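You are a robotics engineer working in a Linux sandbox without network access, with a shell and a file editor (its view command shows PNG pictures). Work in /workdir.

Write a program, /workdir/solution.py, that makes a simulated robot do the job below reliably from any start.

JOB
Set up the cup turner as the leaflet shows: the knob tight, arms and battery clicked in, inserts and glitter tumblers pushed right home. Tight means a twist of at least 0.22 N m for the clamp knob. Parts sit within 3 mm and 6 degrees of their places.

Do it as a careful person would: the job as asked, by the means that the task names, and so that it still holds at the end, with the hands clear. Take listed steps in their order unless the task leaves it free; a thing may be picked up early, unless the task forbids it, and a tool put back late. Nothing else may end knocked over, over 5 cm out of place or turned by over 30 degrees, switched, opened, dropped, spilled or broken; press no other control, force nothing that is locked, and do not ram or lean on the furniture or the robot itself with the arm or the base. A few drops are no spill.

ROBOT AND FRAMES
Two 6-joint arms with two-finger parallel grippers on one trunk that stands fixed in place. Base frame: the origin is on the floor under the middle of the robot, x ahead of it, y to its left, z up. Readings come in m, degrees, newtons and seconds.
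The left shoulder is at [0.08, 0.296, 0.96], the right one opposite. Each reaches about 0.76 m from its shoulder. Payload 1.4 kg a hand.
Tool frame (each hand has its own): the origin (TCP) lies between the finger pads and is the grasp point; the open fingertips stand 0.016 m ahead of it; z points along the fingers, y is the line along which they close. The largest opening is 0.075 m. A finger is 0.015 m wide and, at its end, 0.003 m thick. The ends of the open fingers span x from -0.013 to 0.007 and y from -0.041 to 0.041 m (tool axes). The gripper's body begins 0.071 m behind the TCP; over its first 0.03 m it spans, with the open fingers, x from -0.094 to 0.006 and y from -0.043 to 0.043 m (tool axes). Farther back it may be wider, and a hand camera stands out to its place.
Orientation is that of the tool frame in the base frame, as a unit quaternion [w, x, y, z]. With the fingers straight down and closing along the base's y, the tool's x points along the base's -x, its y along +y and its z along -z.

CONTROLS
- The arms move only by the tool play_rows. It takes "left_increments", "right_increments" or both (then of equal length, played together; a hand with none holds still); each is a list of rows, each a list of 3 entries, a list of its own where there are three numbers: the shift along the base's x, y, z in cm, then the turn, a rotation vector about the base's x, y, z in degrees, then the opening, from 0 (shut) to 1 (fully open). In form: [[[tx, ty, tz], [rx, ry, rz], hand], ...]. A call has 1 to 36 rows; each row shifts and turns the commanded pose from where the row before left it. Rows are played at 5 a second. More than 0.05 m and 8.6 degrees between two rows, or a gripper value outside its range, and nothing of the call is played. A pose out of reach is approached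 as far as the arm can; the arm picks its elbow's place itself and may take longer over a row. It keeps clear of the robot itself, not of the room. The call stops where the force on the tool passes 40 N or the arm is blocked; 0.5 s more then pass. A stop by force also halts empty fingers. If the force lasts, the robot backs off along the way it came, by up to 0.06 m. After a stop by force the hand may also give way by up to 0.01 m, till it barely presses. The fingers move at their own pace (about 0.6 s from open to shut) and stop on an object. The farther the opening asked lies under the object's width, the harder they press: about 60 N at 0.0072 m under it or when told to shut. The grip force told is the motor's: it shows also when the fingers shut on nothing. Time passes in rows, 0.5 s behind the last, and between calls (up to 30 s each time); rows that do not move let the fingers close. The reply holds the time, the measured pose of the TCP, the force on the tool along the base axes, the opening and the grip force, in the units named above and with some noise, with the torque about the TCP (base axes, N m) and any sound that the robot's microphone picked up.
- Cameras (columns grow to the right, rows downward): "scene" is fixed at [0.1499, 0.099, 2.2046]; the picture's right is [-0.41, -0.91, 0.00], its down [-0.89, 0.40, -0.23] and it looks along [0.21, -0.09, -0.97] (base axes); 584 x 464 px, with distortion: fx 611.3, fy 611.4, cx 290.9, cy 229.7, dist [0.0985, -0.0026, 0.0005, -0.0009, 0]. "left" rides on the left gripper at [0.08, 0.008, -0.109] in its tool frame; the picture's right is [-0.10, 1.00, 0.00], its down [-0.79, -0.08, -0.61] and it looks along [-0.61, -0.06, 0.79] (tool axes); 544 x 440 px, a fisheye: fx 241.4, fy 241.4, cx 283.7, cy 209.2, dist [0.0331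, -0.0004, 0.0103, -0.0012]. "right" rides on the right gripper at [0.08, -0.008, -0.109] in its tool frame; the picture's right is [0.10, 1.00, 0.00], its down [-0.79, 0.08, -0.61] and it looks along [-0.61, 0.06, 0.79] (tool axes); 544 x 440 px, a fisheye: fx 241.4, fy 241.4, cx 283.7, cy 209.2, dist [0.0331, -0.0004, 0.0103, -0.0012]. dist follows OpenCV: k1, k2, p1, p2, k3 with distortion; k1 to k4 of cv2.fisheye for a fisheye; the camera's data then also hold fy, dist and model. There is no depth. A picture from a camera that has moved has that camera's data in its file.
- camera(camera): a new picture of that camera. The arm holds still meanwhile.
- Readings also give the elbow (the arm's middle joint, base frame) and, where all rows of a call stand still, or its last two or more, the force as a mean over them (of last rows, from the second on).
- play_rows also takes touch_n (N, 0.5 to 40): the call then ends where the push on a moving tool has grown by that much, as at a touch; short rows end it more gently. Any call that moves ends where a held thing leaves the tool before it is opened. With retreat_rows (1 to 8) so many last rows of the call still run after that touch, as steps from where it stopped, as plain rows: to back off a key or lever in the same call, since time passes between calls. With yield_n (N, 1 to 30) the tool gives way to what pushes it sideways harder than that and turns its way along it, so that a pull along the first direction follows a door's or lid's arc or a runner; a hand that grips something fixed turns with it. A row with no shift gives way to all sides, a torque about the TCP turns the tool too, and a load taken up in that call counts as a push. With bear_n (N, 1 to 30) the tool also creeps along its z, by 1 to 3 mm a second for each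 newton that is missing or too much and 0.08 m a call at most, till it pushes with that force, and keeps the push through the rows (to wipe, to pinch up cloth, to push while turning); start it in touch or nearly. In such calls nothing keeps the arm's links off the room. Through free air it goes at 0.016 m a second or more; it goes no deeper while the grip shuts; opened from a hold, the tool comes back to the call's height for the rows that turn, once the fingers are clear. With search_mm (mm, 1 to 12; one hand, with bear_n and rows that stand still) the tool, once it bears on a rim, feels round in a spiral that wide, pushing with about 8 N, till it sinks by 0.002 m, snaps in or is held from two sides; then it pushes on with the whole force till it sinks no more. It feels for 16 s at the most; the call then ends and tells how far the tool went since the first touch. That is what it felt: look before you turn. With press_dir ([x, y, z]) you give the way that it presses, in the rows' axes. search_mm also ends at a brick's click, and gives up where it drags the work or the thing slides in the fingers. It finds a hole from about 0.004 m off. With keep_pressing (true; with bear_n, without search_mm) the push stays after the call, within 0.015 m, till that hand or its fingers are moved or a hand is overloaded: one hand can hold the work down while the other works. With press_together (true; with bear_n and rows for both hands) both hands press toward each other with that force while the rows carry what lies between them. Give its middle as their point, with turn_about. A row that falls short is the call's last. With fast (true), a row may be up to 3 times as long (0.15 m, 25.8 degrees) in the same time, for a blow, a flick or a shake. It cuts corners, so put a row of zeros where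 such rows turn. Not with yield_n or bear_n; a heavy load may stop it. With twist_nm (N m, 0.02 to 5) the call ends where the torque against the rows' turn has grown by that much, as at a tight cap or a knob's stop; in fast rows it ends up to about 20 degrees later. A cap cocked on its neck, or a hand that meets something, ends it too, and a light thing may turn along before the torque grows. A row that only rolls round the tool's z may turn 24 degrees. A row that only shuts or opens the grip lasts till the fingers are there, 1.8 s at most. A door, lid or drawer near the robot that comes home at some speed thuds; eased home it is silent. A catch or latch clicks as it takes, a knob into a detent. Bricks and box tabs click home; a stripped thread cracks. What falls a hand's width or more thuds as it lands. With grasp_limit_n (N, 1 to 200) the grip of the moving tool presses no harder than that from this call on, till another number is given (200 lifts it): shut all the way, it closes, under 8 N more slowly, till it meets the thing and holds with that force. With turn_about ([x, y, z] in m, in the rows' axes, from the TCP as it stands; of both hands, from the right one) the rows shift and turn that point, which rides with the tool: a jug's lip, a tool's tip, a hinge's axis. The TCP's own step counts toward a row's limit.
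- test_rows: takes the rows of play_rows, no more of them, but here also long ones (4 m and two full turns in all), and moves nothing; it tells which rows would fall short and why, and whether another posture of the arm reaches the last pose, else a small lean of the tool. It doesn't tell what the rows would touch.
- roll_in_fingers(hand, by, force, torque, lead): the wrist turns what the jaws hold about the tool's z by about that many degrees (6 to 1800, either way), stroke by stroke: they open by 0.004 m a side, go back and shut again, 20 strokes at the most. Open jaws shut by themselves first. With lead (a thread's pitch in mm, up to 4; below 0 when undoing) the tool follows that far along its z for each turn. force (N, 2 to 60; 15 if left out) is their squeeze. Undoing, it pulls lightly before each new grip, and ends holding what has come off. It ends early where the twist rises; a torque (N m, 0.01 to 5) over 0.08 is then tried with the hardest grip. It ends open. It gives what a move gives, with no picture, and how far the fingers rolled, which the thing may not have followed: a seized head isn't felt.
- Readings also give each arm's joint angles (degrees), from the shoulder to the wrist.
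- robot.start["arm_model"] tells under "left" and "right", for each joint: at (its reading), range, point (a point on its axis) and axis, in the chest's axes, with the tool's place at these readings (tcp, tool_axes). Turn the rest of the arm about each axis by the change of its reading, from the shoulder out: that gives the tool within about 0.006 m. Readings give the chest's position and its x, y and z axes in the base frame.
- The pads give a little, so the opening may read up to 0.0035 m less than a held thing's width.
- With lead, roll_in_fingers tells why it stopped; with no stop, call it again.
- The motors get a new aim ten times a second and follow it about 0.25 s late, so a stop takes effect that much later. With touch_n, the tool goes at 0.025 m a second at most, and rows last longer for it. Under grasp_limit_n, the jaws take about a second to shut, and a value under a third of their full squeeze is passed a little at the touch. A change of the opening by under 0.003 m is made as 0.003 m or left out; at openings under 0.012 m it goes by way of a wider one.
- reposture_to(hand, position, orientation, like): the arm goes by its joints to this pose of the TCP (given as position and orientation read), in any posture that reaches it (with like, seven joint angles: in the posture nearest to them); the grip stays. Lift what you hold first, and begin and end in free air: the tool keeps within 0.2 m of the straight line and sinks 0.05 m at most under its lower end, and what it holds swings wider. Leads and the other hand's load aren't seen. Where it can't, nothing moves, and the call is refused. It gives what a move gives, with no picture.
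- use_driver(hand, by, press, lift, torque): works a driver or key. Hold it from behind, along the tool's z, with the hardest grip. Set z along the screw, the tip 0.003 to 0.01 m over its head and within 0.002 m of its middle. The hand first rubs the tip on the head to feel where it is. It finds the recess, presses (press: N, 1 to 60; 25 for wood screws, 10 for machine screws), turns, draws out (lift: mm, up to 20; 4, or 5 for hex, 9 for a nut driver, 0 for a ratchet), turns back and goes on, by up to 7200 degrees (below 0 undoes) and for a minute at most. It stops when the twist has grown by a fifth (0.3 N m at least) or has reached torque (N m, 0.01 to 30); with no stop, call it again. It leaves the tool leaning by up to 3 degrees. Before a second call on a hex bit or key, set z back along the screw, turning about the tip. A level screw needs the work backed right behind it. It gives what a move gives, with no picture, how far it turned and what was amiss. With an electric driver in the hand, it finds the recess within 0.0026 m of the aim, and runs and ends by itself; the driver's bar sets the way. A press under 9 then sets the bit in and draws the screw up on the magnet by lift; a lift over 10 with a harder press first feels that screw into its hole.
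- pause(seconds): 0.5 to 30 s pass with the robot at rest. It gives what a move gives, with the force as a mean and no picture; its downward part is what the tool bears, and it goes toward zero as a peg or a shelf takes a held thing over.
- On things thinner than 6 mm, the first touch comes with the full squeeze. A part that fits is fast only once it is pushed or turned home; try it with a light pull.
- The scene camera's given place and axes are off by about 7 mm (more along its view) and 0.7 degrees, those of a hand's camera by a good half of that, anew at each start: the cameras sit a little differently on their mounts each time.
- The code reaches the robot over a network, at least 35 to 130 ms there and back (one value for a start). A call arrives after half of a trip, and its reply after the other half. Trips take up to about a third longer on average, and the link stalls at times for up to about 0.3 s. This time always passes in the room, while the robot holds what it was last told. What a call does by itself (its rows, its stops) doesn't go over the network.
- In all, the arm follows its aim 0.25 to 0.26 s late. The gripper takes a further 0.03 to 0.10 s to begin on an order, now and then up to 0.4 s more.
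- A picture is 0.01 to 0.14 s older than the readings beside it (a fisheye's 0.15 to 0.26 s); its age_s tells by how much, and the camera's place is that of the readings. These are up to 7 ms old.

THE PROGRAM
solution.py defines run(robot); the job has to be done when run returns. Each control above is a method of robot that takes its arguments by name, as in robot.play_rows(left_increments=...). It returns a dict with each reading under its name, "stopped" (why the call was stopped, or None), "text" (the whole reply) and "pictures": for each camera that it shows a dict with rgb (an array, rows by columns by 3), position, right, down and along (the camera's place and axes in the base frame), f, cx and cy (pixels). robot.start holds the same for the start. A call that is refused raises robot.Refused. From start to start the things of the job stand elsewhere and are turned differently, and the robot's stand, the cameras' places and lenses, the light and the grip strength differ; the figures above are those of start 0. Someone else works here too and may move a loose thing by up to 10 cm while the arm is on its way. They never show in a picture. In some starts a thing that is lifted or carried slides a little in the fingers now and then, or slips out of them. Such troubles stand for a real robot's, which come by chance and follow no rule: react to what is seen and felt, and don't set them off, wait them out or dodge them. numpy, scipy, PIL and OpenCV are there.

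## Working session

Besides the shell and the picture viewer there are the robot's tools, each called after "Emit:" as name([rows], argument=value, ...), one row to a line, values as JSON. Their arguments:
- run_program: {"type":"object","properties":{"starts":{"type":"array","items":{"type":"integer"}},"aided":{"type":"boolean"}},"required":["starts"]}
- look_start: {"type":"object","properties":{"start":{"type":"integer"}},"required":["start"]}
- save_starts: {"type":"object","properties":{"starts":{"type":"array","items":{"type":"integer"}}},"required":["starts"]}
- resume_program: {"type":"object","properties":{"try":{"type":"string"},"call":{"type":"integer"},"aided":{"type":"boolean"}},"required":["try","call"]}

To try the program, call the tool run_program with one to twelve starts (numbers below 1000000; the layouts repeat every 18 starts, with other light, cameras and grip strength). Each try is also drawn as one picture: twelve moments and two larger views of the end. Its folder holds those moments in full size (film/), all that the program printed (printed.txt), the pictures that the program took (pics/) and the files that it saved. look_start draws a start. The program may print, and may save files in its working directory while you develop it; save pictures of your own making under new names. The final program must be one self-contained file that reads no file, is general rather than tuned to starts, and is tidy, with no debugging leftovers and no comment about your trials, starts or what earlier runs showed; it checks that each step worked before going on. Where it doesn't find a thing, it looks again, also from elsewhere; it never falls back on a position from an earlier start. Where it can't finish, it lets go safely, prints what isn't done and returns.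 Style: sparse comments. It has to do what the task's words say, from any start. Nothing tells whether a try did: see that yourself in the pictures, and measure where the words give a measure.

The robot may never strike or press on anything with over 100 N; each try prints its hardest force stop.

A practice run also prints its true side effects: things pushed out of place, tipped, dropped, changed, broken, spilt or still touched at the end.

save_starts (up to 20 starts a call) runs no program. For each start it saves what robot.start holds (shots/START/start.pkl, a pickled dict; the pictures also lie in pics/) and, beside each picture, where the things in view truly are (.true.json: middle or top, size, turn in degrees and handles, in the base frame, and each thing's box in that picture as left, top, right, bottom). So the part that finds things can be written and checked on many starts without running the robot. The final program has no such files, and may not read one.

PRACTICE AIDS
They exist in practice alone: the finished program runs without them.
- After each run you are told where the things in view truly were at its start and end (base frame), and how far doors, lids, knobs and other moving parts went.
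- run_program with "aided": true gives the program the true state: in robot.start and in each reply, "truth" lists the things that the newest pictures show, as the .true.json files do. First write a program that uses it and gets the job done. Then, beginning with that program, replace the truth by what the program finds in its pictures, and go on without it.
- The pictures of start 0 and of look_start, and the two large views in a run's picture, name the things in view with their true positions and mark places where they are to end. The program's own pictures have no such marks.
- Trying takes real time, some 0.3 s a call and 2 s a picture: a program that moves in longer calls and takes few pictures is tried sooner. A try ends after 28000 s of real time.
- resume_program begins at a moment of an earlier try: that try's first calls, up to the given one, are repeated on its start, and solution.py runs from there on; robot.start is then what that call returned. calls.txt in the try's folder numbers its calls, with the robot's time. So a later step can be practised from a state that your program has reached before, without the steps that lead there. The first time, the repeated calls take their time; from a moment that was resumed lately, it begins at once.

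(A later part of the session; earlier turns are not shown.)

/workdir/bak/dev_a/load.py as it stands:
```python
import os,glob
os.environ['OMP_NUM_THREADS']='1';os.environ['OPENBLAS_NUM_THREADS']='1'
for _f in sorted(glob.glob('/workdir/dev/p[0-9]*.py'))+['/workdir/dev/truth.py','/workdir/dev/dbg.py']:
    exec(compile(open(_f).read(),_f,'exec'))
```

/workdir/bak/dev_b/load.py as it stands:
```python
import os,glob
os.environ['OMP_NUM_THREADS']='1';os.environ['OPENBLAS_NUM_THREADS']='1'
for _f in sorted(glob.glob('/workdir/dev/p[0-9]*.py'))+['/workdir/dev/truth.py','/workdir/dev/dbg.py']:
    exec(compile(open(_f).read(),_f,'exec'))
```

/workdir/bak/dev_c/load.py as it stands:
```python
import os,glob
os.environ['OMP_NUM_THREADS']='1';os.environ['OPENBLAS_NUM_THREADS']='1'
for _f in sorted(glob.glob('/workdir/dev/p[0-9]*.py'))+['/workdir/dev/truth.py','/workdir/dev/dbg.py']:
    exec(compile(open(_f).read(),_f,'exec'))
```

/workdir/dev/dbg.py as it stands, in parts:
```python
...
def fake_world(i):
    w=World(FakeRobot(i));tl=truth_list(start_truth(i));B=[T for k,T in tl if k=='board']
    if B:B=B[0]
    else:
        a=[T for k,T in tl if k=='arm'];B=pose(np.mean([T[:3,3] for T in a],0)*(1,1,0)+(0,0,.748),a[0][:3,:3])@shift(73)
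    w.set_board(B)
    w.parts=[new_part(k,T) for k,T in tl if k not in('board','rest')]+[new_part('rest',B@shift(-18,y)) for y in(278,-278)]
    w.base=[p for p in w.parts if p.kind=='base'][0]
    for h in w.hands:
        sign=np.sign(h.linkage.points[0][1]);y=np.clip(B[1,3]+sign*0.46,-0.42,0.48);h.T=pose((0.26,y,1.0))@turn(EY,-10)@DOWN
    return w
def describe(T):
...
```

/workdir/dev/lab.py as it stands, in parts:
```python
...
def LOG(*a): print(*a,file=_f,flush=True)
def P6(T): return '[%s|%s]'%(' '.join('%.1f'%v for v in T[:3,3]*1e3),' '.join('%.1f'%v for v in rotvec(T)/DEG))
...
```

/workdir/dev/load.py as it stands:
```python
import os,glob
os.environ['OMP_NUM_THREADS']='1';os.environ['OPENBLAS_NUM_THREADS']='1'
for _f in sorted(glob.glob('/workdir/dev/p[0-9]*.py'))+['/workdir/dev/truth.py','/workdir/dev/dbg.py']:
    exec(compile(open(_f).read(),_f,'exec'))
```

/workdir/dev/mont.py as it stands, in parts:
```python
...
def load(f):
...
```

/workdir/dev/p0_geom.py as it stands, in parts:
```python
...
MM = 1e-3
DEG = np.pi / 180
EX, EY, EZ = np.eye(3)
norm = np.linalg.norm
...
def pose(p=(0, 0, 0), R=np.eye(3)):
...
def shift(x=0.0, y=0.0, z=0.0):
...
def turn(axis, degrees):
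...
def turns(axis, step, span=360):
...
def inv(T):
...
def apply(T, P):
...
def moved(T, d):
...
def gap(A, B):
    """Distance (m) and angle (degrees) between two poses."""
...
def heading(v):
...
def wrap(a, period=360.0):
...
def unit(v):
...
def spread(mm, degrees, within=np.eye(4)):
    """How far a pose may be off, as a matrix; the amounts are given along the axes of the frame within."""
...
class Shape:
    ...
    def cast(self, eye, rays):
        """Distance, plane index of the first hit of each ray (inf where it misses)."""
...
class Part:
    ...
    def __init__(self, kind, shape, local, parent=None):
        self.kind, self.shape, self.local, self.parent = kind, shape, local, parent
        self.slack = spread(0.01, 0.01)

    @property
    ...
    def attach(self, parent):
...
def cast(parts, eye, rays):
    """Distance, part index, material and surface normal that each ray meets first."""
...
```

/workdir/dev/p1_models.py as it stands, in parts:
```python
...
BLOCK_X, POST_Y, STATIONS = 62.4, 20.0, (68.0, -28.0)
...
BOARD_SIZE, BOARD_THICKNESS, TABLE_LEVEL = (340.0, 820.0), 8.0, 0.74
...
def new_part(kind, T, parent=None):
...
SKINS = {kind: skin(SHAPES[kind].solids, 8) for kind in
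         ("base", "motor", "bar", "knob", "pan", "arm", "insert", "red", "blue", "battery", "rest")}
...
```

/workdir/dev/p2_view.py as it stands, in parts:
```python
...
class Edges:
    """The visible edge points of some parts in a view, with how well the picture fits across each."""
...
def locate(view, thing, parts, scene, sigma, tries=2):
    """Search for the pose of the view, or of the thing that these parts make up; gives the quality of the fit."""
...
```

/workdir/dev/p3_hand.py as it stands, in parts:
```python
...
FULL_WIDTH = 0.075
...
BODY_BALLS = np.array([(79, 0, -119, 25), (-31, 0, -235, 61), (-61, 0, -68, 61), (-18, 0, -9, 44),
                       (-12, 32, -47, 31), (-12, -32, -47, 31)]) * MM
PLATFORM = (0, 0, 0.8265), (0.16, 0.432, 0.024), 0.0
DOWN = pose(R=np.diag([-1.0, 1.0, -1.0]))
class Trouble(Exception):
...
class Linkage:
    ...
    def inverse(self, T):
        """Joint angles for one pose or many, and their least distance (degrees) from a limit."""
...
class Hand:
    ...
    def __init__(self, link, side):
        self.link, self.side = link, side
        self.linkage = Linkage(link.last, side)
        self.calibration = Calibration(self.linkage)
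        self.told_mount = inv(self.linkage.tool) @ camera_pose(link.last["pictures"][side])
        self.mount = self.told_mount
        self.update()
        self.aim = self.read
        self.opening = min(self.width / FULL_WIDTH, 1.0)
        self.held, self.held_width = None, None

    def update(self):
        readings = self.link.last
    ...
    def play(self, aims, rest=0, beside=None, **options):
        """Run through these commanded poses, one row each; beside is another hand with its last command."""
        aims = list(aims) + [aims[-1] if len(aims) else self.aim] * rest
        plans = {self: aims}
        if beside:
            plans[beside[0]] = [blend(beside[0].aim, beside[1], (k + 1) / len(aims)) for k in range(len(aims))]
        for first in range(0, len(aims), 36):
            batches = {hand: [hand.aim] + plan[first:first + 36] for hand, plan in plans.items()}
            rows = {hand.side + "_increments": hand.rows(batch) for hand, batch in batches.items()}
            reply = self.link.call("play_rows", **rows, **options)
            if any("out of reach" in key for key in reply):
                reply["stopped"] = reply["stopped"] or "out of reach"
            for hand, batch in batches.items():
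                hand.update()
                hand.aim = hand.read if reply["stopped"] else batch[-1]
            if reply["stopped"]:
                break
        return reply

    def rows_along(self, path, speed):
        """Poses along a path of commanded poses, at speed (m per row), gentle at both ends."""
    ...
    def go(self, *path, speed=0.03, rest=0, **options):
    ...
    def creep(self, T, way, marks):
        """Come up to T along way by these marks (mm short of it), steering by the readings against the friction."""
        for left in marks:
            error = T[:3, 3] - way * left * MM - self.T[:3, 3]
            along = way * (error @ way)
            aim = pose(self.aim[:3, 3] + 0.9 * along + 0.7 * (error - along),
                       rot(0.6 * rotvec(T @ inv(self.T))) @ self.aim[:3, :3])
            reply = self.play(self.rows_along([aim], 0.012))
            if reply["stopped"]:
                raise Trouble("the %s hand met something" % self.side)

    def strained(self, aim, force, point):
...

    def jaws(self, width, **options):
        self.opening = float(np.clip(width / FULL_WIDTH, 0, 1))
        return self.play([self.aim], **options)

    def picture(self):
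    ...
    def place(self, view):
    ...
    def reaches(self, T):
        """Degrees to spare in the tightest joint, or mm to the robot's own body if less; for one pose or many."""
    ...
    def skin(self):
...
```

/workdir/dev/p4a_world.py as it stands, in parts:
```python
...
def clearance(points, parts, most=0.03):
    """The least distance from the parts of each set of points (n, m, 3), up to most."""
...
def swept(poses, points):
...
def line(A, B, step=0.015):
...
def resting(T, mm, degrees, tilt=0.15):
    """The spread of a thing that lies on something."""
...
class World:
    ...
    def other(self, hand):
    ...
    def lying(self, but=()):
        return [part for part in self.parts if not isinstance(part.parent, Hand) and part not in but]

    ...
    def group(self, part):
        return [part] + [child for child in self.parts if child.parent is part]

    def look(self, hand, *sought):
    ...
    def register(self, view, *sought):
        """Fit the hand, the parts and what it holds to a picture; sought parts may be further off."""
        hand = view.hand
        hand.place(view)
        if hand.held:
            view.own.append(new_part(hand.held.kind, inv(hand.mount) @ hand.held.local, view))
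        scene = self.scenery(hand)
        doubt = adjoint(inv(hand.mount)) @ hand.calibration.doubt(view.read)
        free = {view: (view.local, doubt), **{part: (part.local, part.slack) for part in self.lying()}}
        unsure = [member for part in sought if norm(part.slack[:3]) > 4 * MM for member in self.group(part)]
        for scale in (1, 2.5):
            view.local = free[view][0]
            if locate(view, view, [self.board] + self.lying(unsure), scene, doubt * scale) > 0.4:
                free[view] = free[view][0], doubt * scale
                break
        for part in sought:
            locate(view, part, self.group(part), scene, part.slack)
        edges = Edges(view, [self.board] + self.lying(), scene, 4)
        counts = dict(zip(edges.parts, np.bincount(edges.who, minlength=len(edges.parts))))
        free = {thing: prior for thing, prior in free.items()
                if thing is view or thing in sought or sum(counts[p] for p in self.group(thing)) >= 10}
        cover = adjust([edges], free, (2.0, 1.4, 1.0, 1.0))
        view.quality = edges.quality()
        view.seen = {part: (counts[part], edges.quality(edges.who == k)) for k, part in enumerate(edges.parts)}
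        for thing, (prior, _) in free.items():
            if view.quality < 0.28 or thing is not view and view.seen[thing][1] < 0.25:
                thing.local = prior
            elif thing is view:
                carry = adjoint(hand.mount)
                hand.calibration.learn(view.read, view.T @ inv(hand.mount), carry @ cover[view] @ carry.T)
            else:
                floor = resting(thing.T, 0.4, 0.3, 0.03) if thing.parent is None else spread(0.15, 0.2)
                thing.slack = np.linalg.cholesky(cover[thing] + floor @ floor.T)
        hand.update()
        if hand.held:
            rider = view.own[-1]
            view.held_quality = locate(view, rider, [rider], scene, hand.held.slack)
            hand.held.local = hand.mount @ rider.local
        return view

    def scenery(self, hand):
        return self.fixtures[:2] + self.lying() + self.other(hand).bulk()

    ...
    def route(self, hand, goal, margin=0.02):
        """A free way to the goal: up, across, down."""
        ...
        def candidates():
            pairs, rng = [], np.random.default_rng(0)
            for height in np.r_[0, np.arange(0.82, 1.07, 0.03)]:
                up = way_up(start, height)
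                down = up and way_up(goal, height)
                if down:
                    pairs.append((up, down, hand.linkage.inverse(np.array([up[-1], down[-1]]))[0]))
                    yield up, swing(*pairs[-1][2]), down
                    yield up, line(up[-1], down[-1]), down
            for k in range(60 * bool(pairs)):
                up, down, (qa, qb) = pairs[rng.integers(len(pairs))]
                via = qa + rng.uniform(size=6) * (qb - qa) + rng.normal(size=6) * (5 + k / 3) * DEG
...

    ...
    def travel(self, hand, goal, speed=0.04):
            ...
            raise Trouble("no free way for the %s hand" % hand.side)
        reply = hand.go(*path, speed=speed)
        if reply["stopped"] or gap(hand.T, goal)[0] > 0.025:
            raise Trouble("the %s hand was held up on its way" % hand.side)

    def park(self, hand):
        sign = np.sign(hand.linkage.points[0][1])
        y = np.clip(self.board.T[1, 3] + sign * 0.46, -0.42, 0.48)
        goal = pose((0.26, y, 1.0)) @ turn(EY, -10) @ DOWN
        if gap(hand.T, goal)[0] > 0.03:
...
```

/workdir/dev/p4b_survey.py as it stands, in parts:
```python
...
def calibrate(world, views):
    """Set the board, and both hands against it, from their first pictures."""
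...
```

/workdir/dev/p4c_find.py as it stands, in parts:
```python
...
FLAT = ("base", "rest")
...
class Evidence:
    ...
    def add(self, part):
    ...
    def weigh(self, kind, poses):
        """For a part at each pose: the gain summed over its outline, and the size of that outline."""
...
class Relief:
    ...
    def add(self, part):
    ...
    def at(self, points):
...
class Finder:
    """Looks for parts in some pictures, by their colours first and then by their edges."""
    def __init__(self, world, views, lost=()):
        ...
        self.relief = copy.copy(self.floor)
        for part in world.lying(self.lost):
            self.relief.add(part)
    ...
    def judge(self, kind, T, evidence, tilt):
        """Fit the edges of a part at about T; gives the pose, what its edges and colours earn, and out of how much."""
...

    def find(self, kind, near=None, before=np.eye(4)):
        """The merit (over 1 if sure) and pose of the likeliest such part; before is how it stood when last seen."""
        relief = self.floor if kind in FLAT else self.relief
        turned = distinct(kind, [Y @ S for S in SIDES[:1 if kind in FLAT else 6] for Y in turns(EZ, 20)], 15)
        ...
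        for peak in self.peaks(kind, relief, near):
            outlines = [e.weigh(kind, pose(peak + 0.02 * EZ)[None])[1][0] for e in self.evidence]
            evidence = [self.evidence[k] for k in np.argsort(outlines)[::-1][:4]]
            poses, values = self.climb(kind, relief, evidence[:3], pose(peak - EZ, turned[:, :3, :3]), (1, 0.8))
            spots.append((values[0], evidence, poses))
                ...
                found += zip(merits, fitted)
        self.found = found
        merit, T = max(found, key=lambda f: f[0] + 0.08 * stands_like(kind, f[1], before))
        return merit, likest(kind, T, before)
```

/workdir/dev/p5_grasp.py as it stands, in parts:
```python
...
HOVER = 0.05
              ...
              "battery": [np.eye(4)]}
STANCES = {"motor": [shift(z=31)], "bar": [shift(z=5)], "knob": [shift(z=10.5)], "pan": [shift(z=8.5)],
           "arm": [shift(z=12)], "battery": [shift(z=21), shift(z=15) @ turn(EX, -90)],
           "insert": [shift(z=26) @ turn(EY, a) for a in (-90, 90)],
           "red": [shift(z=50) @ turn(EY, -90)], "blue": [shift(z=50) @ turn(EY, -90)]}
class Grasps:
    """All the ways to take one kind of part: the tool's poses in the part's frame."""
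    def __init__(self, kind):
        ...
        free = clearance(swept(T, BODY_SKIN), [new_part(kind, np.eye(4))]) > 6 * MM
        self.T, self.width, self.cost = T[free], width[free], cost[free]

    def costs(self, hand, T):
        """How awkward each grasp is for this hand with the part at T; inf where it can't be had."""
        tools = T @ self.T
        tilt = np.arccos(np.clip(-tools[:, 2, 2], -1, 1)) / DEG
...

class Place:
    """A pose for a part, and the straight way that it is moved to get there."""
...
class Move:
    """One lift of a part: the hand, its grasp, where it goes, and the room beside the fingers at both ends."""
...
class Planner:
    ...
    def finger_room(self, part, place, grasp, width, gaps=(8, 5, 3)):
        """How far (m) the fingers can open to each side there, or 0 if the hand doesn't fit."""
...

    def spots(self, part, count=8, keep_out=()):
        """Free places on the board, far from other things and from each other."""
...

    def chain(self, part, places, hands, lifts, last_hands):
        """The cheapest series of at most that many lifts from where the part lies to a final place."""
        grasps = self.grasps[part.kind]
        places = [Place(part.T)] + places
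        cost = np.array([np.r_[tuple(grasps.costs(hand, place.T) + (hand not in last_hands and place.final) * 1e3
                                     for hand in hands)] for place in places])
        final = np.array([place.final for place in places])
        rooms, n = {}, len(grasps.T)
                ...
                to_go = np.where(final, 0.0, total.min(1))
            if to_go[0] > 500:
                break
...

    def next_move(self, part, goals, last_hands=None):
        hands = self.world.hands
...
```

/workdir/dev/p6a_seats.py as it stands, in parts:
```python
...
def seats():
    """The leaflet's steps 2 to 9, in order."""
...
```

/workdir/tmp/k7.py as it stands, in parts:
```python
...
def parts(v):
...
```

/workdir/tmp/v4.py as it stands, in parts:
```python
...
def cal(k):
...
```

```bash
cd /workdir && python3 - <<'E'
# ---- hand
s=open('dev/p3_hand.py').read()
s=s.replace('''            if reply["stopped"]:
                break
        return reply
''','''            if self.held and ("left the tool" in (reply["stopped"] or "") or self.width < self.held_width - 6 * MM):
                part = self.drop()
                part.lost = True
                raise Trouble("the %s fell from the %s hand" % (part.kind, self.side))
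            if reply["stopped"] and not options:
                raise Trouble("the %s hand was held up (%s)" % (self.side, reply["stopped"]))
            if reply["stopped"]:
                break
        return reply

    def hold(self, part):
        part.attach(self)
        self.held, self.held_width = part, self.width

    def drop(self):
        part, self.held = self.held, None
        part.attach(None)
        return part
''')
s=s.replace('''            reply = self.play(self.rows_along([aim], 0.012))
            if reply["stopped"]:
                raise Trouble("the %s hand met something" % self.side)
''','''            self.play(self.rows_along([aim], 0.012))
''')
s=s.replace('''    def jaws(self, width, **options):
        self.opening = float(np.clip(width / FULL_WIDTH, 0, 1))
        return self.play([self.aim], **options)
''','''    def preshape(self, width):
        self.opening = float(np.clip(width / FULL_WIDTH, 0, 1))

    def jaws(self, width):
        self.preshape(width)
        self.play([self.aim])
''')
open('dev/p3_hand.py','w').write(s)
s=open('dev/p0_geom.py').read()
s=s.replace("        self.slack = spread(0.01, 0.01)\n","        self.slack, self.lost = spread(0.01, 0.01), False\n")
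open('dev/p0_geom.py','w').write(s)
# ---- world
s=open('dev/p4a_world.py').read()
s=s.replace('''            view.held_quality = locate(view, rider, [rider], scene, hand.held.slack)
            hand.held.local = hand.mount @ rider.local
''','''            fits, before = [], rider.local
            for scale in (1, 4):
                rider.local = before
                fits.append((locate(view, rider, [rider], scene, hand.held.slack * scale) - 0.03 * scale, rider.local))
                if fits[0][0] > 0.5:
                    break
            view.held_quality, rider.local = max(fits, key=lambda fit: fit[0])
            hand.held.local = hand.mount @ rider.local
''')
s=s.replace("            for height in np.r_[0, np.arange(0.82, 1.07, 0.03)]:\n","            near = norm((goal - start)[:2, 3]) < 0.06\n            for height in np.r_[[0, 0.82] * int(near), np.arange(0.85, 1.07, 0.03)]:\n")
s=s.replace('''        reply = hand.go(*path, speed=speed)
        if reply["stopped"] or gap(hand.T, goal)[0] > 0.025:
''','''        hand.go(*path, speed=speed)
        if gap(hand.T, goal)[0] > 0.025:
''')
s=s.replace("        return [part for part in self.parts if not isinstance(part.parent, Hand) and part not in but]","        return [part for part in self.parts if not isinstance(part.parent, Hand) and part not in but and not part.lost]")
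open('dev/p4a_world.py','w').write(s)
# ---- finder
s=open('dev/p4c_find.py').read()
s=s.replace('''    def find(self, kind, near=None, before=np.eye(4)):
        """The merit (over 1 if sure) and pose of the likeliest such part; before is how it stood when last seen."""
''','''    def clearest(self, kind, T):
        outlines = [e.weigh(kind, T[None])[1][0] for e in self.evidence]
        return [self.evidence[k] for k in np.argsort(outlines)[::-1][:4]]

    def confirm(self, kind, T):
        T, earned, out_of = self.judge(kind, T, self.clearest(kind, T), 0.1 if kind in FLAT else 1.5)
        return 0.35 + np.divide(earned, out_of).sum(), T

    def find(self, kind, near, before):
        """The merit (about 1 if sure) and pose of the likeliest such part; before is how it stood when last seen."""
''').replace('''            outlines = [e.weigh(kind, pose(peak + 0.02 * EZ)[None])[1][0] for e in self.evidence]
            evidence = [self.evidence[k] for k in np.argsort(outlines)[::-1][:4]]
''','''            evidence = self.clearest(kind, pose(peak + 0.02 * EZ))
''').replace("        self.found = found\n","")
open('dev/p4c_find.py','w').write(s)
E
mv dev/p4b_survey.py dev/p4d_survey.py
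cat >> dev/p4d_survey.py <<'E'


# Where the left hand looks from first (x, y, z, yaw, tilt); the right hand mirrors it.
OUTLOOKS = [(0.27, 0.38, 1.0, -15, 20), (0.30, 0.12, 0.99, -35, 22), (0.40, 0.12, 0.96, 5, 12),
            (0.42, 0.33, 0.95, -45, 10), (0.32, 0.33, 0.93, 15, 18)]
ROUNDS = ("base", "red blue insert insert rest rest", "red blue insert insert pan pan motor motor battery bar arm arm knob")
SURE = 0.75


def leaning(point, yaw, tilt):
    return pose(point) @ turn(EZ, yaw) @ turn(EY, -tilt) @ DOWN


def look_round(world):
    views = []
    outlooks = {hand: [leaning((x, 0.05 + hand.sign * y, z), hand.sign * yaw, tilt) for x, y, z, yaw, tilt in OUTLOOKS]
                for hand in world.hands}
    for hand in world.hands:
        hand.go(outlooks[hand][0])
    for hand in world.hands:
        for T, opening in zip(outlooks[hand], itertools.cycle((1.0, 0.6))):
            hand.opening = opening
            hand.go(T, speed=0.04, rest=2)
            views.append(hand.picture())
        hand.go(outlooks[hand][0])
    return views


def survey(world):
    """Find the board and all that lies on it."""
    views, merits = look_round(world), {}
    calibrate(world, views)
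    for kinds in ROUNDS:
        world.parts = [part for part in world.parts if part.kind in FLAT]
        finder = Finder(world, views)
        for kind in kinds.split():
            merit, T = finder.find(kind, None, LABEL_UP if kind == "battery" else np.eye(4))
            part = new_part(kind, T if merit else world.board.T @ T)
            part.slack, part.lost, merits[part] = resting(T, 1.5, 1.5, 0.15 if kind in FLAT else 1), merit < 0.3, merit
            world.parts.append(part)
            if not part.lost:
                finder.add(part)
            if kind == "base":
                world.base = part
                if merit < SURE:
                    seek(world, part, views)
        for view in views:
            world.register(view)
    LOG("SURVEY", " ".join("%s %.2f" % (p.kind, merits[p]) for p in world.parts))
    world.parts = [part for part in world.parts if not (part.kind == "rest" and part.lost)]
    for part in world.parts:
        if merits[part] < SURE and part.kind not in FLAT:
            seek(world, part)


def peek(world, point, earlier=(), hidden=()):
    """Take a picture of that point, from another side than the earlier ones."""
    options = []
    for hand, yaw, tilt, far in itertools.product(world.hands, range(-90, 91, 30), (0, 20, 40), (110, 170)):
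        T = leaning(point, yaw, tilt) @ shift(x=-35, z=-far)
        eye, room = (T @ hand.mount)[:3, 3], hand.reaches(T)
        if room > 8 and clearance(swept([T], hand.skin()), world.fixtures + world.lying())[0] > 0.025:
            blocked = cast(world.lying(hidden), eye, unit(point - eye)[None])[0][0] < norm(point - eye) - 0.03
            fresh = min([norm(eye - view.T[:3, 3]) for view in earlier] + [0.15])
            cost = 3 * bool(hand.held) + 3 * blocked - 20 * fresh + 10 / room + far / 100 + gap(hand.T, T)[0]
            options.append((cost, len(options), hand, T))
    for _, _, hand, T in sorted(options)[:6]:
        world.park(world.other(hand))
        hand.opening = hand.opening if hand.held else 1.0
        if world.route(hand, T):
            world.travel(hand, T)
            return hand
    return None


def relocate(world, part, views):
    """Put the part where these pictures show it, near where it was if they do; tells whether they show it."""
    finder = Finder(world, views, world.group(part))
    stayed, found = finder.confirm(part.kind, part.T), finder.find(part.kind, part.T[:3, 3], part.T)
    merit, T = stayed if stayed[0] + 0.12 > found[0] else found
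    LOG("  relocate", part.kind, len(views), "stayed %.2f found %.2f" % (stayed[0], found[0]), P6(inv(part.T) @ found[1]))
    if merit > SURE - 0.15 * (len(views) > 2):
        part.T, part.lost = T, False
        part.slack = resting(T, 1.5, 1.5, 0.1 if part.kind in FLAT else 1)
        return True
    return False


def seek(world, part, views=()):
    """Look for a part from round about where it was, and then all over the table."""
    views, here = list(views), np.r_[part.T[:2, 3], world.board.T[2, 3] + 0.02]
    around = [apply(world.board.T, (x, y, 0.02)) for x in (-0.11, 0.09) for y in (-0.42, -0.21, 0, 0.21, 0.42)]
    part.lost = True
    for point in [here] * 3 + sorted(around, key=lambda p: norm(p - here)):
        hand = peek(world, point, views, world.group(part))
        if hand:
            views.append(world.look(hand))
            part.T = pose(np.r_[point[:2], part.T[2, 3]], part.T[:3, :3]) if point is not here else part.T
            if relocate(world, part, views[-4:]):
                world.register(views[-1], part)
                return
    raise Trouble("the %s is nowhere to be seen" % part.kind)


def inspect(world, hand, part):
    """Make sure of a part that may have been moved; tells whether it lies about where it was thought to."""
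    before, part.slack = part.T, resting(part.T, 3, 3, 0.1 if part.kind in FLAT else 1)
    view = world.look(hand, part)
    if relocate(world, part, [view]):
        world.register(view, part)
    else:
        seek(world, part, [view])
        return False
    distance, angle = gap(before, part.T)
    return distance < 0.006 and angle < 8
E
python3 - <<'E'
s=open('/workdir/dev/p3_hand.py').read()
s=s.replace("        self.link, self.side = link, side\n","        self.link, self.side, self.sign = link, side, 1 if side == \"left\" else -1\n")
open('/workdir/dev/p3_hand.py','w').write(s)
s=open('/workdir/dev/p4a_world.py').read()
s=s.replace('''        sign = np.sign(hand.linkage.points[0][1])
        y = np.clip(self.board.T[1, 3] + sign * 0.46, -0.42, 0.48)
''','''        y = np.clip(self.board.T[1, 3] + hand.sign * 0.46, -0.42, 0.48)
''')
open('/workdir/dev/p4a_world.py','w').write(s)
E
```

```text
(no output)
```

```bash
cd /workdir && python3 - <<'E'
s=open('dev/p4d_survey.py').read()
s=s.replace("(0, 20, 40), (110, 170)):","(0, 20, 40), (140, 190)):").replace("        if room > 8 and clearance(","        if room > 8 and T[2, 3] > TABLE_LEVEL + 0.16 and clearance(")
s=s.replace("def relocate(world, part, views):","def relocate(world, part, views, near):").replace("finder.find(part.kind, part.T[:3, 3], part.T)","finder.find(part.kind, near, part.T)")
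s=s.replace('''            part.T = pose(np.r_[point[:2], part.T[2, 3]], part.T[:3, :3]) if point is not here else part.T
            if relocate(world, part, views[-4:]):''','''            if relocate(world, part, views[-4:], point):''').replace("relocate(world, part, [view]):","relocate(world, part, [view], part.T[:3, 3]):")
s=s.replace('''"""Put the part where these pictures show it, near where it was if they do; tells whether they show it."""''','''"""Put the part where these pictures show it; tells whether they do."""''')
s=s.replace('LABEL_UP if kind == "battery" else np.eye(4)','turn(EX, -90 * (kind == "battery"))')
open('dev/p4d_survey.py','w').write(s)
s=open('dev/p4a_world.py').read()
s=s.replace(" and part not in but and not part.lost]"," and part not in but]\n\n    def known(self, but=()):\n        return [part for part in self.lying(but) if not (part.lost or part.parent and part.parent.lost)]")
s=s.replace("for part in self.lying()}}","for part in self.known()}}").replace("[self.board] + self.lying(unsure)","[self.board] + self.known(unsure)").replace("Edges(view, [self.board] + self.lying(), scene, 4)","Edges(view, [self.board] + self.known(), scene, 4)").replace("self.fixtures[:2] + self.lying() + self.other","self.fixtures[:2] + self.known() + self.other")
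s=s.replace("sum(counts[p] for p in self.group(thing)) >= 10","sum(counts.get(p, 0) for p in self.group(thing)) >= 10")
s=s.replace("        return [part] + [child for child in self.parts if child.parent is part]","        return [part] + [child for child in self.parts if child.parent is part and not child.lost]")
open('dev/p4a_world.py','w').write(s)
s=open('dev/p4c_find.py').read()
s=s.replace("world.lying(self.lost)","world.known(self.lost)")
open('dev/p4c_find.py','w').write(s)
s=open('dev/p3_hand.py').read()
s=s.replace('''                part = self.drop()
                part.lost = True
''','''                part = self.drop()
                part.lost, part.T = True, moved(part.T, min(0, TABLE_LEVEL + 0.08 - part.T[2, 3]) * EZ)
''')
open('dev/p3_hand.py','w').write(s)

s=open('dev/p5_grasp.py').read()
s=s.replace('"knob": [shift(z=10.5)], "pan"','"pan"').replace('''           "arm": [shift(z=12)],''','''           "knob": [shift(z=10.5), shift(z=14.7) @ turn(EX, 90)], "arm": [shift(z=12)],
          ''')
i=s.index('    def costs(');j=s.index('class Place:')
s=s[:i]+'''

def awkwardness(hand, tools, lift=HOVER):
    """How awkward each of these poses is for the hand; inf where it can't be had."""
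    tilt = np.arccos(np.clip(-tools[:, 2, 2], -1, 1)) / DEG
    cost = np.full(len(tools), np.inf)
    k = np.nonzero(tilt < 66)[0]
    tools = tools[k]
    room = np.minimum(hand.reaches(tools), hand.reaches(tools + pose(lift * EZ) - np.eye(4)) + 3)
    awkward = ((tilt[k] - 20) / 40) ** 2 + 8 / np.maximum(room, 1) + 2 * tools[:, 2, 1] ** 2
    for T in hand.shunned:
        awkward += 4 * (norm(tools[:, :3, 3] - T[:3, 3], axis=1) < 0.04) * ((tools[:, :3, :3] * T[:3, :3]).sum((1, 2)) > 2.85)
    cost[k] = np.where(room > 4, awkward, np.inf)
    return cost


'''+s[j:]
s=s.replace("self.T, self.width, self.cost = T[free], width[free], cost[free]\n\n\n\n","self.T, self.width, self.cost = T[free], width[free], cost[free] / 2\n\n\n")
i=s.index('    def spots(');j=s.index('    def chain(')
s=s[:i]+'''    def spots(self, part, keep_out, count=9):
        """Free places on the board or the table, far from other things and from each other."""
        grid = np.array([(x, y, 0) for x in range(-165, 136, 20) for y in range(-480, 481, 20)]) * MM
        inside = np.array(BOARD_SIZE) * MM / 2 - np.abs(grid[:, :2])
        grid[inside.min(1) < 0, 2] = -BOARD_THICKNESS * MM
        grid = apply(self.world.board.T, grid)
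        others = np.vstack([apply(p.T, SKINS[p.kind]) for p in self.world.lying([part]) + keep_out])
        room = np.minimum(cKDTree(others[:, :2]).query(grid[:, :2])[0], np.abs(inside.min(1)) + 0.012)
        merit = np.minimum(room, 0.07) - 0.1 * np.abs(grid[:, 0] - 0.36) - 0.03 * np.abs(grid[:, 1])
        found = []
        for k in np.argsort(-merit):
            if room[k] > 0.028 and len(found) < count and all(norm(grid[k] - p) > 0.07 for p in found):
                found.append(grid[k])
        return found

    def stops(self, part, keep_out=(), final=False):
        """Places where the part could be put down."""
        spots = self.spots(part, list(keep_out))
        poses = np.array([pose(p) @ yaw @ stance for p in spots for yaw in turns(EZ, 15) for stance in STANCES[part.kind]])
        points = swept(poses, SKINS[part.kind][::3])
        free = clearance(points, self.world.lying([part]) + list(keep_out) + self.world.fixtures[2:]) > 0.014
        local = apply(inv(self.world.board.T), points)
        inside = (np.array(BOARD_SIZE) * MM / 2 - np.abs(local[..., :2])).min(-1)
        flat = np.where(local[..., 2].min(1) > -4 * MM, inside.min(1) > -4 * MM, inside.max(1) < -6 * MM)
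        return [Place(T, final=final) for T in poses[free & flat & (local[..., 0].min(1) > -0.195)]]

'''+s[j:]
s=s.replace("    def chain(self, part, places, hands, lifts, last_hands):","    def chain(self, part, places, lifts):").replace("        grasps = self.grasps[part.kind]\n","        grasps, hands = self.grasps[part.kind], self.world.hands\n")
s=s.replace('''        cost = np.array([np.r_[tuple(grasps.costs(hand, place.T) + (hand not in last_hands and place.final) * 1e3
                                     for hand in hands)] for place in places])
''','''        cost = np.array([np.hstack([awkwardness(hand, place.T @ grasps.T) + grasps.cost for hand in hands]) for place in places])
''').replace("if to_go[0] > 500:","if np.isinf(to_go[0]):")
i=s.index('    def next_move(')
s=s[:i]+'''    def next_move(self, part, goals):
        cost, moves = self.chain(part, goals, 1)
        if cost > 2 * self.LIFT_COST + 2:
            cost, moves = self.chain(part, goals + self.stops(part), 4)
        if not moves:
            raise Trouble("there is no way to take the " + part.kind)
        LOG("PLAN", part.kind, "%.1f" % cost, [(m.hand.side, describe(m.place.T @ m.grasp), P6(m.grasp), m.gaps) for m in moves])
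        return moves[0]

    def onward(self, hand, *choices):
        """Where to take the held part, as it lies in the fingers: the easiest place of the first choice that has one."""
        part = hand.held
        grasp = inv(part.local)
        for places in (choice() for choice in choices):
            costs = awkwardness(hand, np.array([place.T @ grasp for place in places]).reshape(-1, 4, 4), 0.03)
            for k in np.argsort(costs)[:30]:
                room = np.isfinite(costs[k]) and self.finger_room(part, places[k], grasp, hand.width, (8, 5, 3, 2))
                if room:
                    return places[k], room
        raise Trouble("there is nowhere to put the " + part.kind)
'''
open('dev/p5_grasp.py','w').write(s)
s=open('dev/p3_hand.py').read()
s=s.replace("        self.held, self.held_width = None, None\n","        self.held, self.held_width = None, None\n        self.shunned = []\n")
open('dev/p3_hand.py','w').write(s)
E
cat > dev/p6c_base.py <<'E'


# ---------------------------------------------------------------- where to work on the base

def unhandiness(world, centres):
    """How hard the work would be with the base's middle at each of these points, square to the board."""
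    knob = centres + world.board.T[:3, :3] @ (BLOCK_X * MM, POST_Y * MM, 0)
    near, far = np.sort([norm((knob - hand.linkage.points[0])[:, :2], axis=1) for hand in world.hands], 0)
    overhang = -0.075 - apply(inv(world.board.T), centres)[:, 0]
    excess = np.array([(near - 0.48) / 0.02, (far - 0.58) / 0.04, (0.42 - centres[:, 0]) / 0.03, overhang / 0.025])
    return (np.maximum(excess, 0) ** 2).sum(0)


def plan_base(world):
    """A way (shift, then turn) to a handier place for the base, and the parts that lie in it; none if it stands well."""
    start, board = world.base.T, world.board.T
    yaw = wrap(heading(board[:3, 0]) - heading(start[:3, 0]))
    others = [part for part in world.lying(world.group(world.base))]
    outlines = [apply(part.T, SKINS[part.kind][::2]) for part in others]
    owner = np.repeat(np.arange(len(others)), [len(points) for points in outlines])
    outlines = np.vstack(outlines)[:, :2]
    fixed = np.array([part.kind in ("rest", "red", "blue", "insert") for part in others])

    def gaps(path):
        local = np.abs((outlines - path[:, None, :2, 3]) @ path[:, :2, :2])
        least = np.ones(len(others))
        np.minimum.at(least, owner, (local - (0.095, 0.118)).max(-1).min(0))
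        return least

    needed = np.minimum(gaps(start[None]) - 2 * MM, 9 * MM)
    centres = apply(board, np.array([(x, y, 0) for x in range(-110, 71, 10) for y in range(-80, 81, 10)]) * MM)
    costs = unhandiness(world, centres) + 5 * norm(centres - start[:3, 3], axis=1)
    best = (unhandiness(world, start[None, :3, 3])[0] - 2 + (yaw / 5) ** 2, [], [])
    for k in np.argsort(costs):
        for angle in [yaw] + [yaw - 360 * np.sign(yaw)] * int(abs(yaw) > 150):
            if costs[k] < best[0]:
                there = pose(centres[k], start[:3, :3])
                path = line(start, there, 0.008) + [there @ turn(EZ, a) for a in np.linspace(0, angle, int(abs(angle) / 4) + 2)[1:]]
                blocking = gaps(np.array(path)) < needed
                cost = costs[k] + 3 * blocking.sum() + 100 * (blocking & fixed).sum()
                if cost < best[0]:
                    best = cost, path, list(itertools.compress(others, blocking))
    return best[1:]


def plan_drag(planner, path):
    """The grasp on the post that takes the base furthest along the path, and that part of the path."""
    world, grasps = planner.world, planner.grasps["base"]
    path, options = np.array([world.base.T] + path), []
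    for hand in world.hands:
        for grasp in grasps.T[grasps.T[:, 2, 2] < -0.7]:
            costs = awkwardness(hand, path @ grasp, 0.03)
            jumps = np.abs(np.diff(hand.linkage.inverse(path @ grasp)[0], axis=0, prepend=np.nan)).max(1) > 20 * DEG
            length = np.argmax(np.r_[(costs > 4) | jumps, True])
            if length > 1 and np.isfinite(awkwardness(hand, path[:1] @ grasp)[0]):
                options.append((costs[:length].max() + costs[0] - 0.5 * length, len(options), hand, grasp, length))
    for _, _, hand, grasp, length in sorted(options):
        if clearance(swept(path[:length] @ grasp, hand.skin()), world.fixtures + world.lying([world.base])).min() > 0.012:
            return Move(hand, grasp, 14 * MM, None, (8 * MM, 8 * MM)), list(path[1:length])
    raise Trouble("there is no way to move the base")
E
cat > tmp/dry.py <<'E'
exec(open('/workdir/dev/load.py').read())
last=[]
def LOG(*a):last[:]=a
def P6(T):return ''
pl=None
for i in list(map(int,sys.argv[1:])) or range(18):
    w=fake_world(i);t0=time.time();out=[]
    if pl is None:pl=Planner(w)
    pl.world=w
    for it in range(12):
        path,off=plan_base(w)
        if not path:break
        if off:
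            ghosts=[new_part('base',T) for T in path[::4]+path[-1:]]
            try:m=pl.next_move(off[0],pl.stops(off[0],ghosts,True));off[0].T=m.place.T;out.append('clear %s %s %s'%(off[0].kind,last[2],(apply(inv(w.board.T),m.place.T[:3,3])*1e3).round()))
            except Trouble as e:out.append(str(e));break
        else:
            m,p=plan_drag(pl,path);w.base.T=p[-1];L=inv(w.board.T)@p[-1];out.append('drag %s %s %d/%d (%.0f,%.0f,%.0f)'%(m.hand.side[0],describe(p[-1]@m.grasp),len(p),len(path),L[0,3]*1e3,L[1,3]*1e3,heading(L[:3,0])))
    print(i,w.base.T[:2,3].round(2),'u%.1f'%unhandiness(w,w.base.T[None,:3,3])[0],'; '.join(out));out=[]
    for seat in seats():
        c=[p for p in w.parts if p.kind==seat.kind and p.parent is None]
        part=min(c,key=lambda p:-(inv(w.board.T)@p.T)[1,3]*np.sign(seat.local[1,3]))
        try:
            pl.next_move(part,seat.places(w.base));mv=last[3];cost=float(last[2])
            out.append('%s %s %s %.0f'%(seat.kind[:3],''.join(m[0][0] for m in mv),mv[-1][1].split('/')[0],cost-5*len(mv)))
        except Trouble:out.append(seat.kind.upper()+' FAIL')
        part.parent=w.base;part.local=seat.local;seat.part=part
    print('    ','|'.join(out),'%.0fs'%(time.time()-t0),flush=True)
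E
sed -i 's/^for _f in sorted(glob.glob(.*/for _f in sorted(glob.glob("\/workdir\/dev\/p[0-9]*.py"))+["\/workdir\/dev\/truth.py","\/workdir\/dev\/dbg.py"]:/' dev/load.py
(python3 tmp/dry.py 0 1 2 3 4 5 6 7 8 > tmp/o1.txt 2>&1 &) ; timeout 560 python3 tmp/dry.py 9 10 11 12 13 14 15 16 17; sleep 10; cat tmp/o1.txt
```

```text
9 [0.42 0.04] u0.0 clear motor 5.4 [ -25. -480.   23.]; drag l t30/y-1 29/29 (50,-10,-0); drag l t30/y-1 5/5 (20,0,-0)
     mot l t19 0|mot r t19 0|bar l t20 1|kno l t19 1|pan l t19 0|pan r t19 0|arm l t30 0|arm l t30 0|ins l t10 0|ins r t17 1|red r t24 0|blu l t19 0|bat rr t50 2 7s
10 [0.42 0.01] u2.1 clear bar 5.3 [ -85. -480.   -3.]; clear knob 5.3 [ -45. -360.   10.]; drag r t40/y0 16/16 (-100,30,0)
     mot l t30 0|mot r t40 1|bar r t30 1|kno r t30 0|pan l t19 0|pan rr t19 4|arm l t24 2|arm r t30 0|ins l t19 0|ins r t19 0|red r t19 0|blu l t19 0|bat rr t49 2 6s
11 [0.43 0.09] u0.2 clear motor 5.4 [  35. -480.   23.]; drag l t10/y90 50/50 (20,0,0)
     mot l t19 0|mot r t30 1|bar l t19 1|kno l t20 0|pan l t19 0|pan r t19 1|arm l t30 0|arm l t30 0|ins l t10 0|ins r t17 1|red r t24 0|blu l t19 0|bat rr t50 2 7s
12 [0.46 0.09] u2.0 drag l t30/y-3 6/6 (-10,30,-0)
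     mot l t19 0|mot r t40 1|bar l t19 1|kno l t19 0|pan l t19 0|pan r t19 0|arm l t30 0|arm l t30 0|ins l t19 0|ins r t19 0|red r t33 1|blu l t19 0|bat rr t50 2 3s
13 [0.41 0.02] u0.3 clear motor 5.3 [  35. -200.   31.]; drag r t30/y88 28/28 (40,0,-0)
     mot l t20 0|mot r t20 0|BAR FAIL|kno l t20 1|pan l t20 0|pan r t20 0|arm l t30 1|arm r t30 1|ins l t15 1|ins r t14 1|red r t20 0|blu l t20 0|bat rr t50 2 4s
14 [0.42 0.08] u0.0 clear bar 5.3 [ -45. -480.   -3.]; clear arm 5.3 [-105.  480.    4.]; drag l t0/y-139 41/51 (-50,10,40); drag l t20/y-88 11/11 (-50,10,0)
     mot l t19 0|mot r t30 1|bar r t40 2|kno l t20 0|pan l t19 0|pan r t40 3|arm l t30 0|arm r t30 0|ins l t19 0|ins r t19 0|red r t24 0|blu l t19 0|bat rr t50 2 13s
15 [0.43 0.04] u0.5 
     mot l t19 0|mot r t30 0|bar l t20 1|kno l t20 0|pan l t19 0|pan r t19 0|arm l t30 0|arm r t30 0|ins l t10 0|ins r t19 0|red r t24 0|blu l t19 0|bat rr t50 2 2s
16 [0.42 0.1 ] u0.2 clear bar 5.3 [  -5. -480.   -3.]; drag l t30/y0 14/14 (-80,30,0)
     mot l t19 0|mot r t40 1|bar rl t30 2|kno l t19 0|pan l t19 0|pan r t19 0|arm l t24 2|arm r t30 0|ins l t19 0|ins r t19 0|red r t24 0|blu l t19 0|bat rr t50 3 3s
17 [0.42 0.  ] u1.8 clear bar 5.3 [ -5. 480.  -3.]; clear knob 5.4 [ -45. -480.    2.]; drag r t40/y1 15/15 (-90,30,0)
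     mot l t30 0|mot r t40 1|bar l t19 1|kno r t30 0|pan l t19 0|pan r t19 0|arm l t24 2|arm r t30 0|ins l t19 0|ins r t19 0|red r t19 0|blu l t19 0|bat rrr t49 3 5s
0 [0.43 0.09] u0.3 clear bar 5.3 [ -45. -360.    5.]; drag l t30/y2 13/13 (-80,-10,-0)
     mot l t30 0|mot rr t30 2|bar r t59 5|KNOB FAIL|pan l t19 0|pan r t30 3|arm l t30 0|arm r t30 0|ins l t19 0|ins r t19 0|red r t24 1|blu l t19 0|bat rr t49 5 8s
1 [0.38 0.05] u1.6 
     mot l t19 0|mot r t19 0|BAR FAIL|kno l t19 1|pan l t19 0|pan r t19 0|arm l t30 1|arm l t30 1|ins l t15 1|ins r t14 1|red r t24 0|blu l t19 0|bat rr t50 3 4s
2 [0.43 0.03] u0.6 
     mot l t19 0|mot r t30 0|bar l t20 1|kno l t19 0|pan l t10 2|pan r t19 3|arm l t30 0|arm r t30 0|ins l t10 0|ins r t19 0|red r t19 0|blu l t19 0|bat rr t50 3 3s
3 [0.42 0.05] u0.5 clear bar 5.3 [-85. 480.  -3.]; drag l t40/y-1 15/15 (-90,30,-0)
     mot l t30 0|mot r t40 1|bar l t20 0|KNOB FAIL|pan l t19 0|pan r t19 0|arm l t24 2|arm r t30 0|ins l t19 0|ins r t19 0|red r t24 0|blu l t19 0|bat rr t49 3 5s
4 [0.46 0.12] u2.1 
     mot l t19 0|mot r t40 1|bar l t19 1|kno l t19 0|pan l t19 0|pan r t19 0|arm l t30 0|arm l t30 0|ins l t19 0|ins l t20 0|red l t29 1|blu l t19 0|bat rr t50 2 2s
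5 [0.42 0.03] u0.7 
     mot l t19 0|mot r t30 0|bar l t20 1|KNOB FAIL|pan l t19 0|pan r t19 0|arm l t30 0|arm r t30 0|ins l t10 0|ins r t17 1|red r t19 0|blu l t19 0|bat r t50 2 2s
6 [0.43 0.07] u0.1 clear motor 5.5 [  75. -480.   23.]; clear pan 5.3 [ 115. -360.    8.]; clear arm 5.3 [ -25. -440.    4.]; drag l t30/y-2 39/39 (-30,-70,-0)
     mot l t19 0|mot r t30 0|bar l t20 1|KNOB FAIL|pan l t19 0|pan r t19 0|arm l t30 0|arm r t30 0|ins l t19 0|ins r t19 0|red r t24 0|blu l t19 0|bat rr t50 2 12s
7 [0.45 0.1 ] u1.3 drag l t30/y2 5/5 (-10,0,-0)
     mot l t19 0|mot r t40 1|bar l t10 1|kno l t19 0|pan l t19 0|pan rr t19 1|arm l t30 0|arm l t30 0|ins l t19 0|ins r t19 0|red r t33 1|blu l t19 0|bat rr t50 2 4s
8 [0.43 0.06] u0.0 
     mot l t19 0|mot r t30 0|bar l t20 1|kno r t40 1|pan l t19 0|pan r t20 3|arm l t30 0|arm l t30 0|ins l t10 0|ins r t17 1|red r t24 0|blu l t19 0|bat rr t50 2 3s
```

```bash
cd /workdir && cat > tmp/v8.py <<'E'
exec(open('/workdir/dev/load.py').read())
np.set_printoptions(precision=1,suppress=True,linewidth=200)
def terms(h,T):
    q,room=h.linkage.inverse(T);c=BODY_BALLS[:,:3]@T[:3,:3].T+T[:3,3];g=[]
    for middle,half,radius in (PLATFORM,(h.linkage.points[0],(0,0,0.04),0.055)):
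        g.append((norm(np.maximum(np.abs(c-middle)-half,0),axis=-1)-radius-BODY_BALLS[:,3])*1e3)
    return 'q',q/DEG,'room %.0f'%room,g[0].round(),g[1].min().round()
G=Grasps('bar')
for i in (1,13,11):
    w=fake_world(i);p=[p for p in w.parts if p.kind=='bar'][0];print(i,p.T[:3,3]*1e3)
    for h in w.hands:
        T=p.T@G.T;T=T[T[:,2,2]<-0.4];r=np.minimum(h.reaches(T),h.reaches(T+pose(HOVER*EZ)-np.eye(4))+3);k=r.argmax();print('  ',h.side,r[k].round(1),describe(T[k]),(inv(p.T)@T[k])[:3,3]*1e3,*terms(h,T[k]))
print(w.hands[0].linkage.range.T/DEG)
E
python3 tmp/v8.py; cat > tmp/v9.py <<'E'
exec(open('/workdir/tmp/v4.py').read().split("if __name__")[0])
import __main__
def LOG(*a):print(*a)
def P6(T):return ''
def look_round(w):return VIEWS
def calibrate(w,v):pass
def seek(w,p,v=()):print('seek',p.kind)
for k in map(int,sys.argv[1:]):
    w,VIEWS,th=cal(k);survey(w)
    pickle.dump((w.board.T,[(p.kind,p.T) for p in w.parts]),open(f'tmp/found{k%18}.pkl','wb'))
    print(k,[(p.T[:3,3]*1e3).round() for p in w.parts if p.kind=='knob'],[p.T[:3,2] for p in w.parts if p.kind=='knob'],[(t['yaw'],t['tilt']) for t in th if 'knob' in t['name']])
E
(python3 tmp/v9.py 108 113 115 117 119 122 > tmp/o1.txt 2>&1 &) ; timeout 560 python3 tmp/v9.py 111 114 116 118 121 125 | grep -v SURVEY; sleep 5; grep -v SURVEY tmp/o1.txt
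```

```text
1 [221. 107. 753.]
   left -0.3 t60/y88 [  0.  -58.7   9. ] q [-10.6  50.8 149.    0.8  32.3  66. ] room 26 [51. 10. 28. 38. 12. 69.] 77.0
   right -5.2 t10/y88 [  0.  -48.3  13.8] q [ 70.8  59.3  63.9  47.3  87.1 -16.9] room 41 [ 37. 104.   3.  24.  -0.  64.] 311.0
13 [207. 113. 753.]
   left -3.0 t59/y82 [ 0.  58.7  9. ] q [-11.4  51.8 144.   14.1  35.2  54.9] room 31 [50. 25. 29. 33. 10. 66.] 91.0
   right -13.5 t10/y82 [ 0.  48.3 13.8] q [ 71.9  60.   62.4  47.7  88.3 -10. ] room 40 [ 20. 101.  -1.  17.  -8.  55.] 310.0
11 [250. 127. 753.]
   left 42.8 t49/y74 [  0.  -57.7  10.4] q [ -7.6  45.2 132.2  27.3  45.   57. ] room 43 [101. 101.  74.  75.  56. 117.] 133.0
   right 33.9 t20/y74 [  0.  -46.6  13.4] q [66.5 56.6 70.  33.6 87.1 -7.9] room 54 [ 47. 111.  50.  64.  39. 101.] 321.0
[[-148.  -88.    2.  -88.    2. -118.]
 [ 173.  118.  175.   88.  178.  118.]]
seek knob
111 [array([ 313., -132.,  754.])] [array([-0.92,  0.15,  0.36])] [(82.0, 90)]
seek knob
114 [array([257., -51., 754.])] [array([-1.  , -0.05,  0.01])] [(-90.0, 90)]
116 [array([223., -63., 754.])] [array([-0.84, -0.1 ,  0.54])] [(-126.0, 58)]
118 [array([ 394., -144.,  757.])] [array([0.01, 0.01, 1.  ])] [(75.0, 0)]
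121 [array([211., -85., 757.])] [array([0.  , 0.01, 1.  ])] [(-162.0, 0)]
125 [array([323., -33., 752.])] [array([-0.77,  0.17,  0.61])] [(70.0, 0)]
seek battery
108 [array([324., -10., 755.])] [array([-1.  ,  0.04, -0.01])] [(86.0, 90)]
113 [array([198., -76., 755.])] [array([-0.99,  0.15,  0.01])] [(76.0, 90)]
115 [array([260.,   0., 750.])] [array([ 0.06, -0.  ,  1.  ])] [(-160.0, 0)]
117 [array([230., -17., 758.])] [array([-0.11,  0.06,  0.99])] [(101.0, 0)]
119 [array([263.,  12., 757.])] [array([-0.,  0.,  1.])] [(61.0, 0)]
seek pan
122 [array([301., -68., 757.])] [array([-0.  ,  0.02,  1.  ])] [(149.0, 0)]
```

```bash
cd /workdir && cp -r dev bak/dev_d && python3 - <<'E'
s=open('dev/dbg.py').read()
s=s.replace("    w.base=[p for p in w.parts if p.kind=='base'][0]\n","    if os.path.exists(f'/workdir/tmp/found{i}.pkl') and i in(0,3,5,6,8):\n        Bf,ps=pickle.load(open(f'/workdir/tmp/found{i}.pkl','rb'))\n        for p in w.parts:\n            if p.kind in('knob','bar'):p.T=B@inv(Bf)@[T for k,T in ps if k==p.kind][0]\n    w.base=[p for p in w.parts if p.kind=='base'][0]\n")
open('dev/dbg.py','w').write(s)
E
cat > tmp/v10.py <<'E'
exec(open('/workdir/dev/load.py').read())
np.set_printoptions(precision=1,suppress=True,linewidth=200)
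pl=None
for i in (0,3,5,6):
    w=fake_world(i);pl=pl or Planner(w);pl.world=w;G=pl.grasps['knob'];p=[p for p in w.parts if p.kind=='knob'][0]
    print(i,p.T[:3,3]*1e3,p.T[:3,2],p.T[:3,0],'low',apply(p.T,p.shape.corners)[:,2].min()*1e3)
    for h in w.hands:
        c=awkwardness(h,p.T@G.T)+G.cost;ok=np.nonzero(np.isfinite(c))[0];r=[pl.finger_room(p,Place(p.T),G.T[k],G.width[k]) for k in ok]
        print('  ',h.side,len(ok),[(describe(p.T@G.T[k]),int(np.degrees(np.arccos(-G.T[k][2,2]))),round(c[k],1)) for k,x in zip(ok,r) if x][:10])
w.base.T=pose((0.43,0.05,0.748));ss=seats()
for s in ss[:3]:
    q=[p for p in w.parts if p.kind==s.kind and p.parent is None][0];q.parent=w.base;q.local=s.local
good=set()
for pc in ss[3].places(w.base):
    for h in w.hands:
        c=awkwardness(h,pc.T@G.T)
        for k in np.nonzero(np.isfinite(c))[0]:
            a=int(round(np.degrees(np.arccos(-G.T[k][2,2]))));key=(a,int(np.sign(G.T[k][2,0])))
            if a>=40 and key not in good and pl.finger_room(p,pc,G.T[k],G.width[k]):good.add(key)
print(sorted(good))
E
python3 tmp/v10.py
```

```text
0 [315.  -12.9 754.6] [-1.  0. -0.] [0.  0.5 0.9] low 738.9112286223304
   left 18 [('t10/y-2', 80, np.float64(1.2)), ('t0/y-2', 90, np.float64(1.2)), ('t9/y-2', 100, np.float64(1.1)), ('t19/y-2', 110, np.float64(1.3))]
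   right 19 [('t10/y-2', 80, np.float64(1.2)), ('t0/y-2', 90, np.float64(1.2)), ('t9/y-2', 100, np.float64(1.1)), ('t19/y-2', 110, np.float64(1.1))]
3 [ 323.6 -131.   754.1] [-0.9  0.2  0.4] [ 0.4 -0.1  0.9] low 738.3843383706147
   left 18 [('t19/y-9', 50, np.float64(0.5)), ('t9/y-9', 59, np.float64(0.4))]
   right 27 [('t19/y-9', 50, np.float64(0.5)), ('t9/y-9', 59, np.float64(0.3)), ('t0/y-9', 70, np.float64(0.4)), ('t10/y-9', 80, np.float64(0.3)), ('t20/y-9', 90, np.float64(0.3))]
5 [211.  -76.4 755.1] [-1.   0.2  0. ] [0.1 0.5 0.9] low 739.493610454463
   left 9 [('t0/y-8', 90, np.float64(3.0)), ('t10/y-8', 100, np.float64(1.3)), ('t20/y-8', 110, np.float64(1.2))]
   right 13 [('t0/y-8', 90, np.float64(3.0)), ('t10/y-8', 100, np.float64(1.3)), ('t20/y-8', 110, np.float64(1.1))]
6 [263.  -52.1 754.2] [-1. -0.  0.] [ 0.  -0.5  0.9] low 738.6181479623601
   left 11 [('t0/y1', 90, np.float64(1.8)), ('t10/y2', 100, np.float64(1.1)), ('t20/y2', 110, np.float64(1.1))]
   right 14 [('t0/y1', 90, np.float64(1.8)), ('t10/y2', 100, np.float64(1.0)), ('t20/y2', 110, np.float64(1.0))]
[(40, -1), (40, 1), (50, -1), (50, 1), (60, -1)]
```

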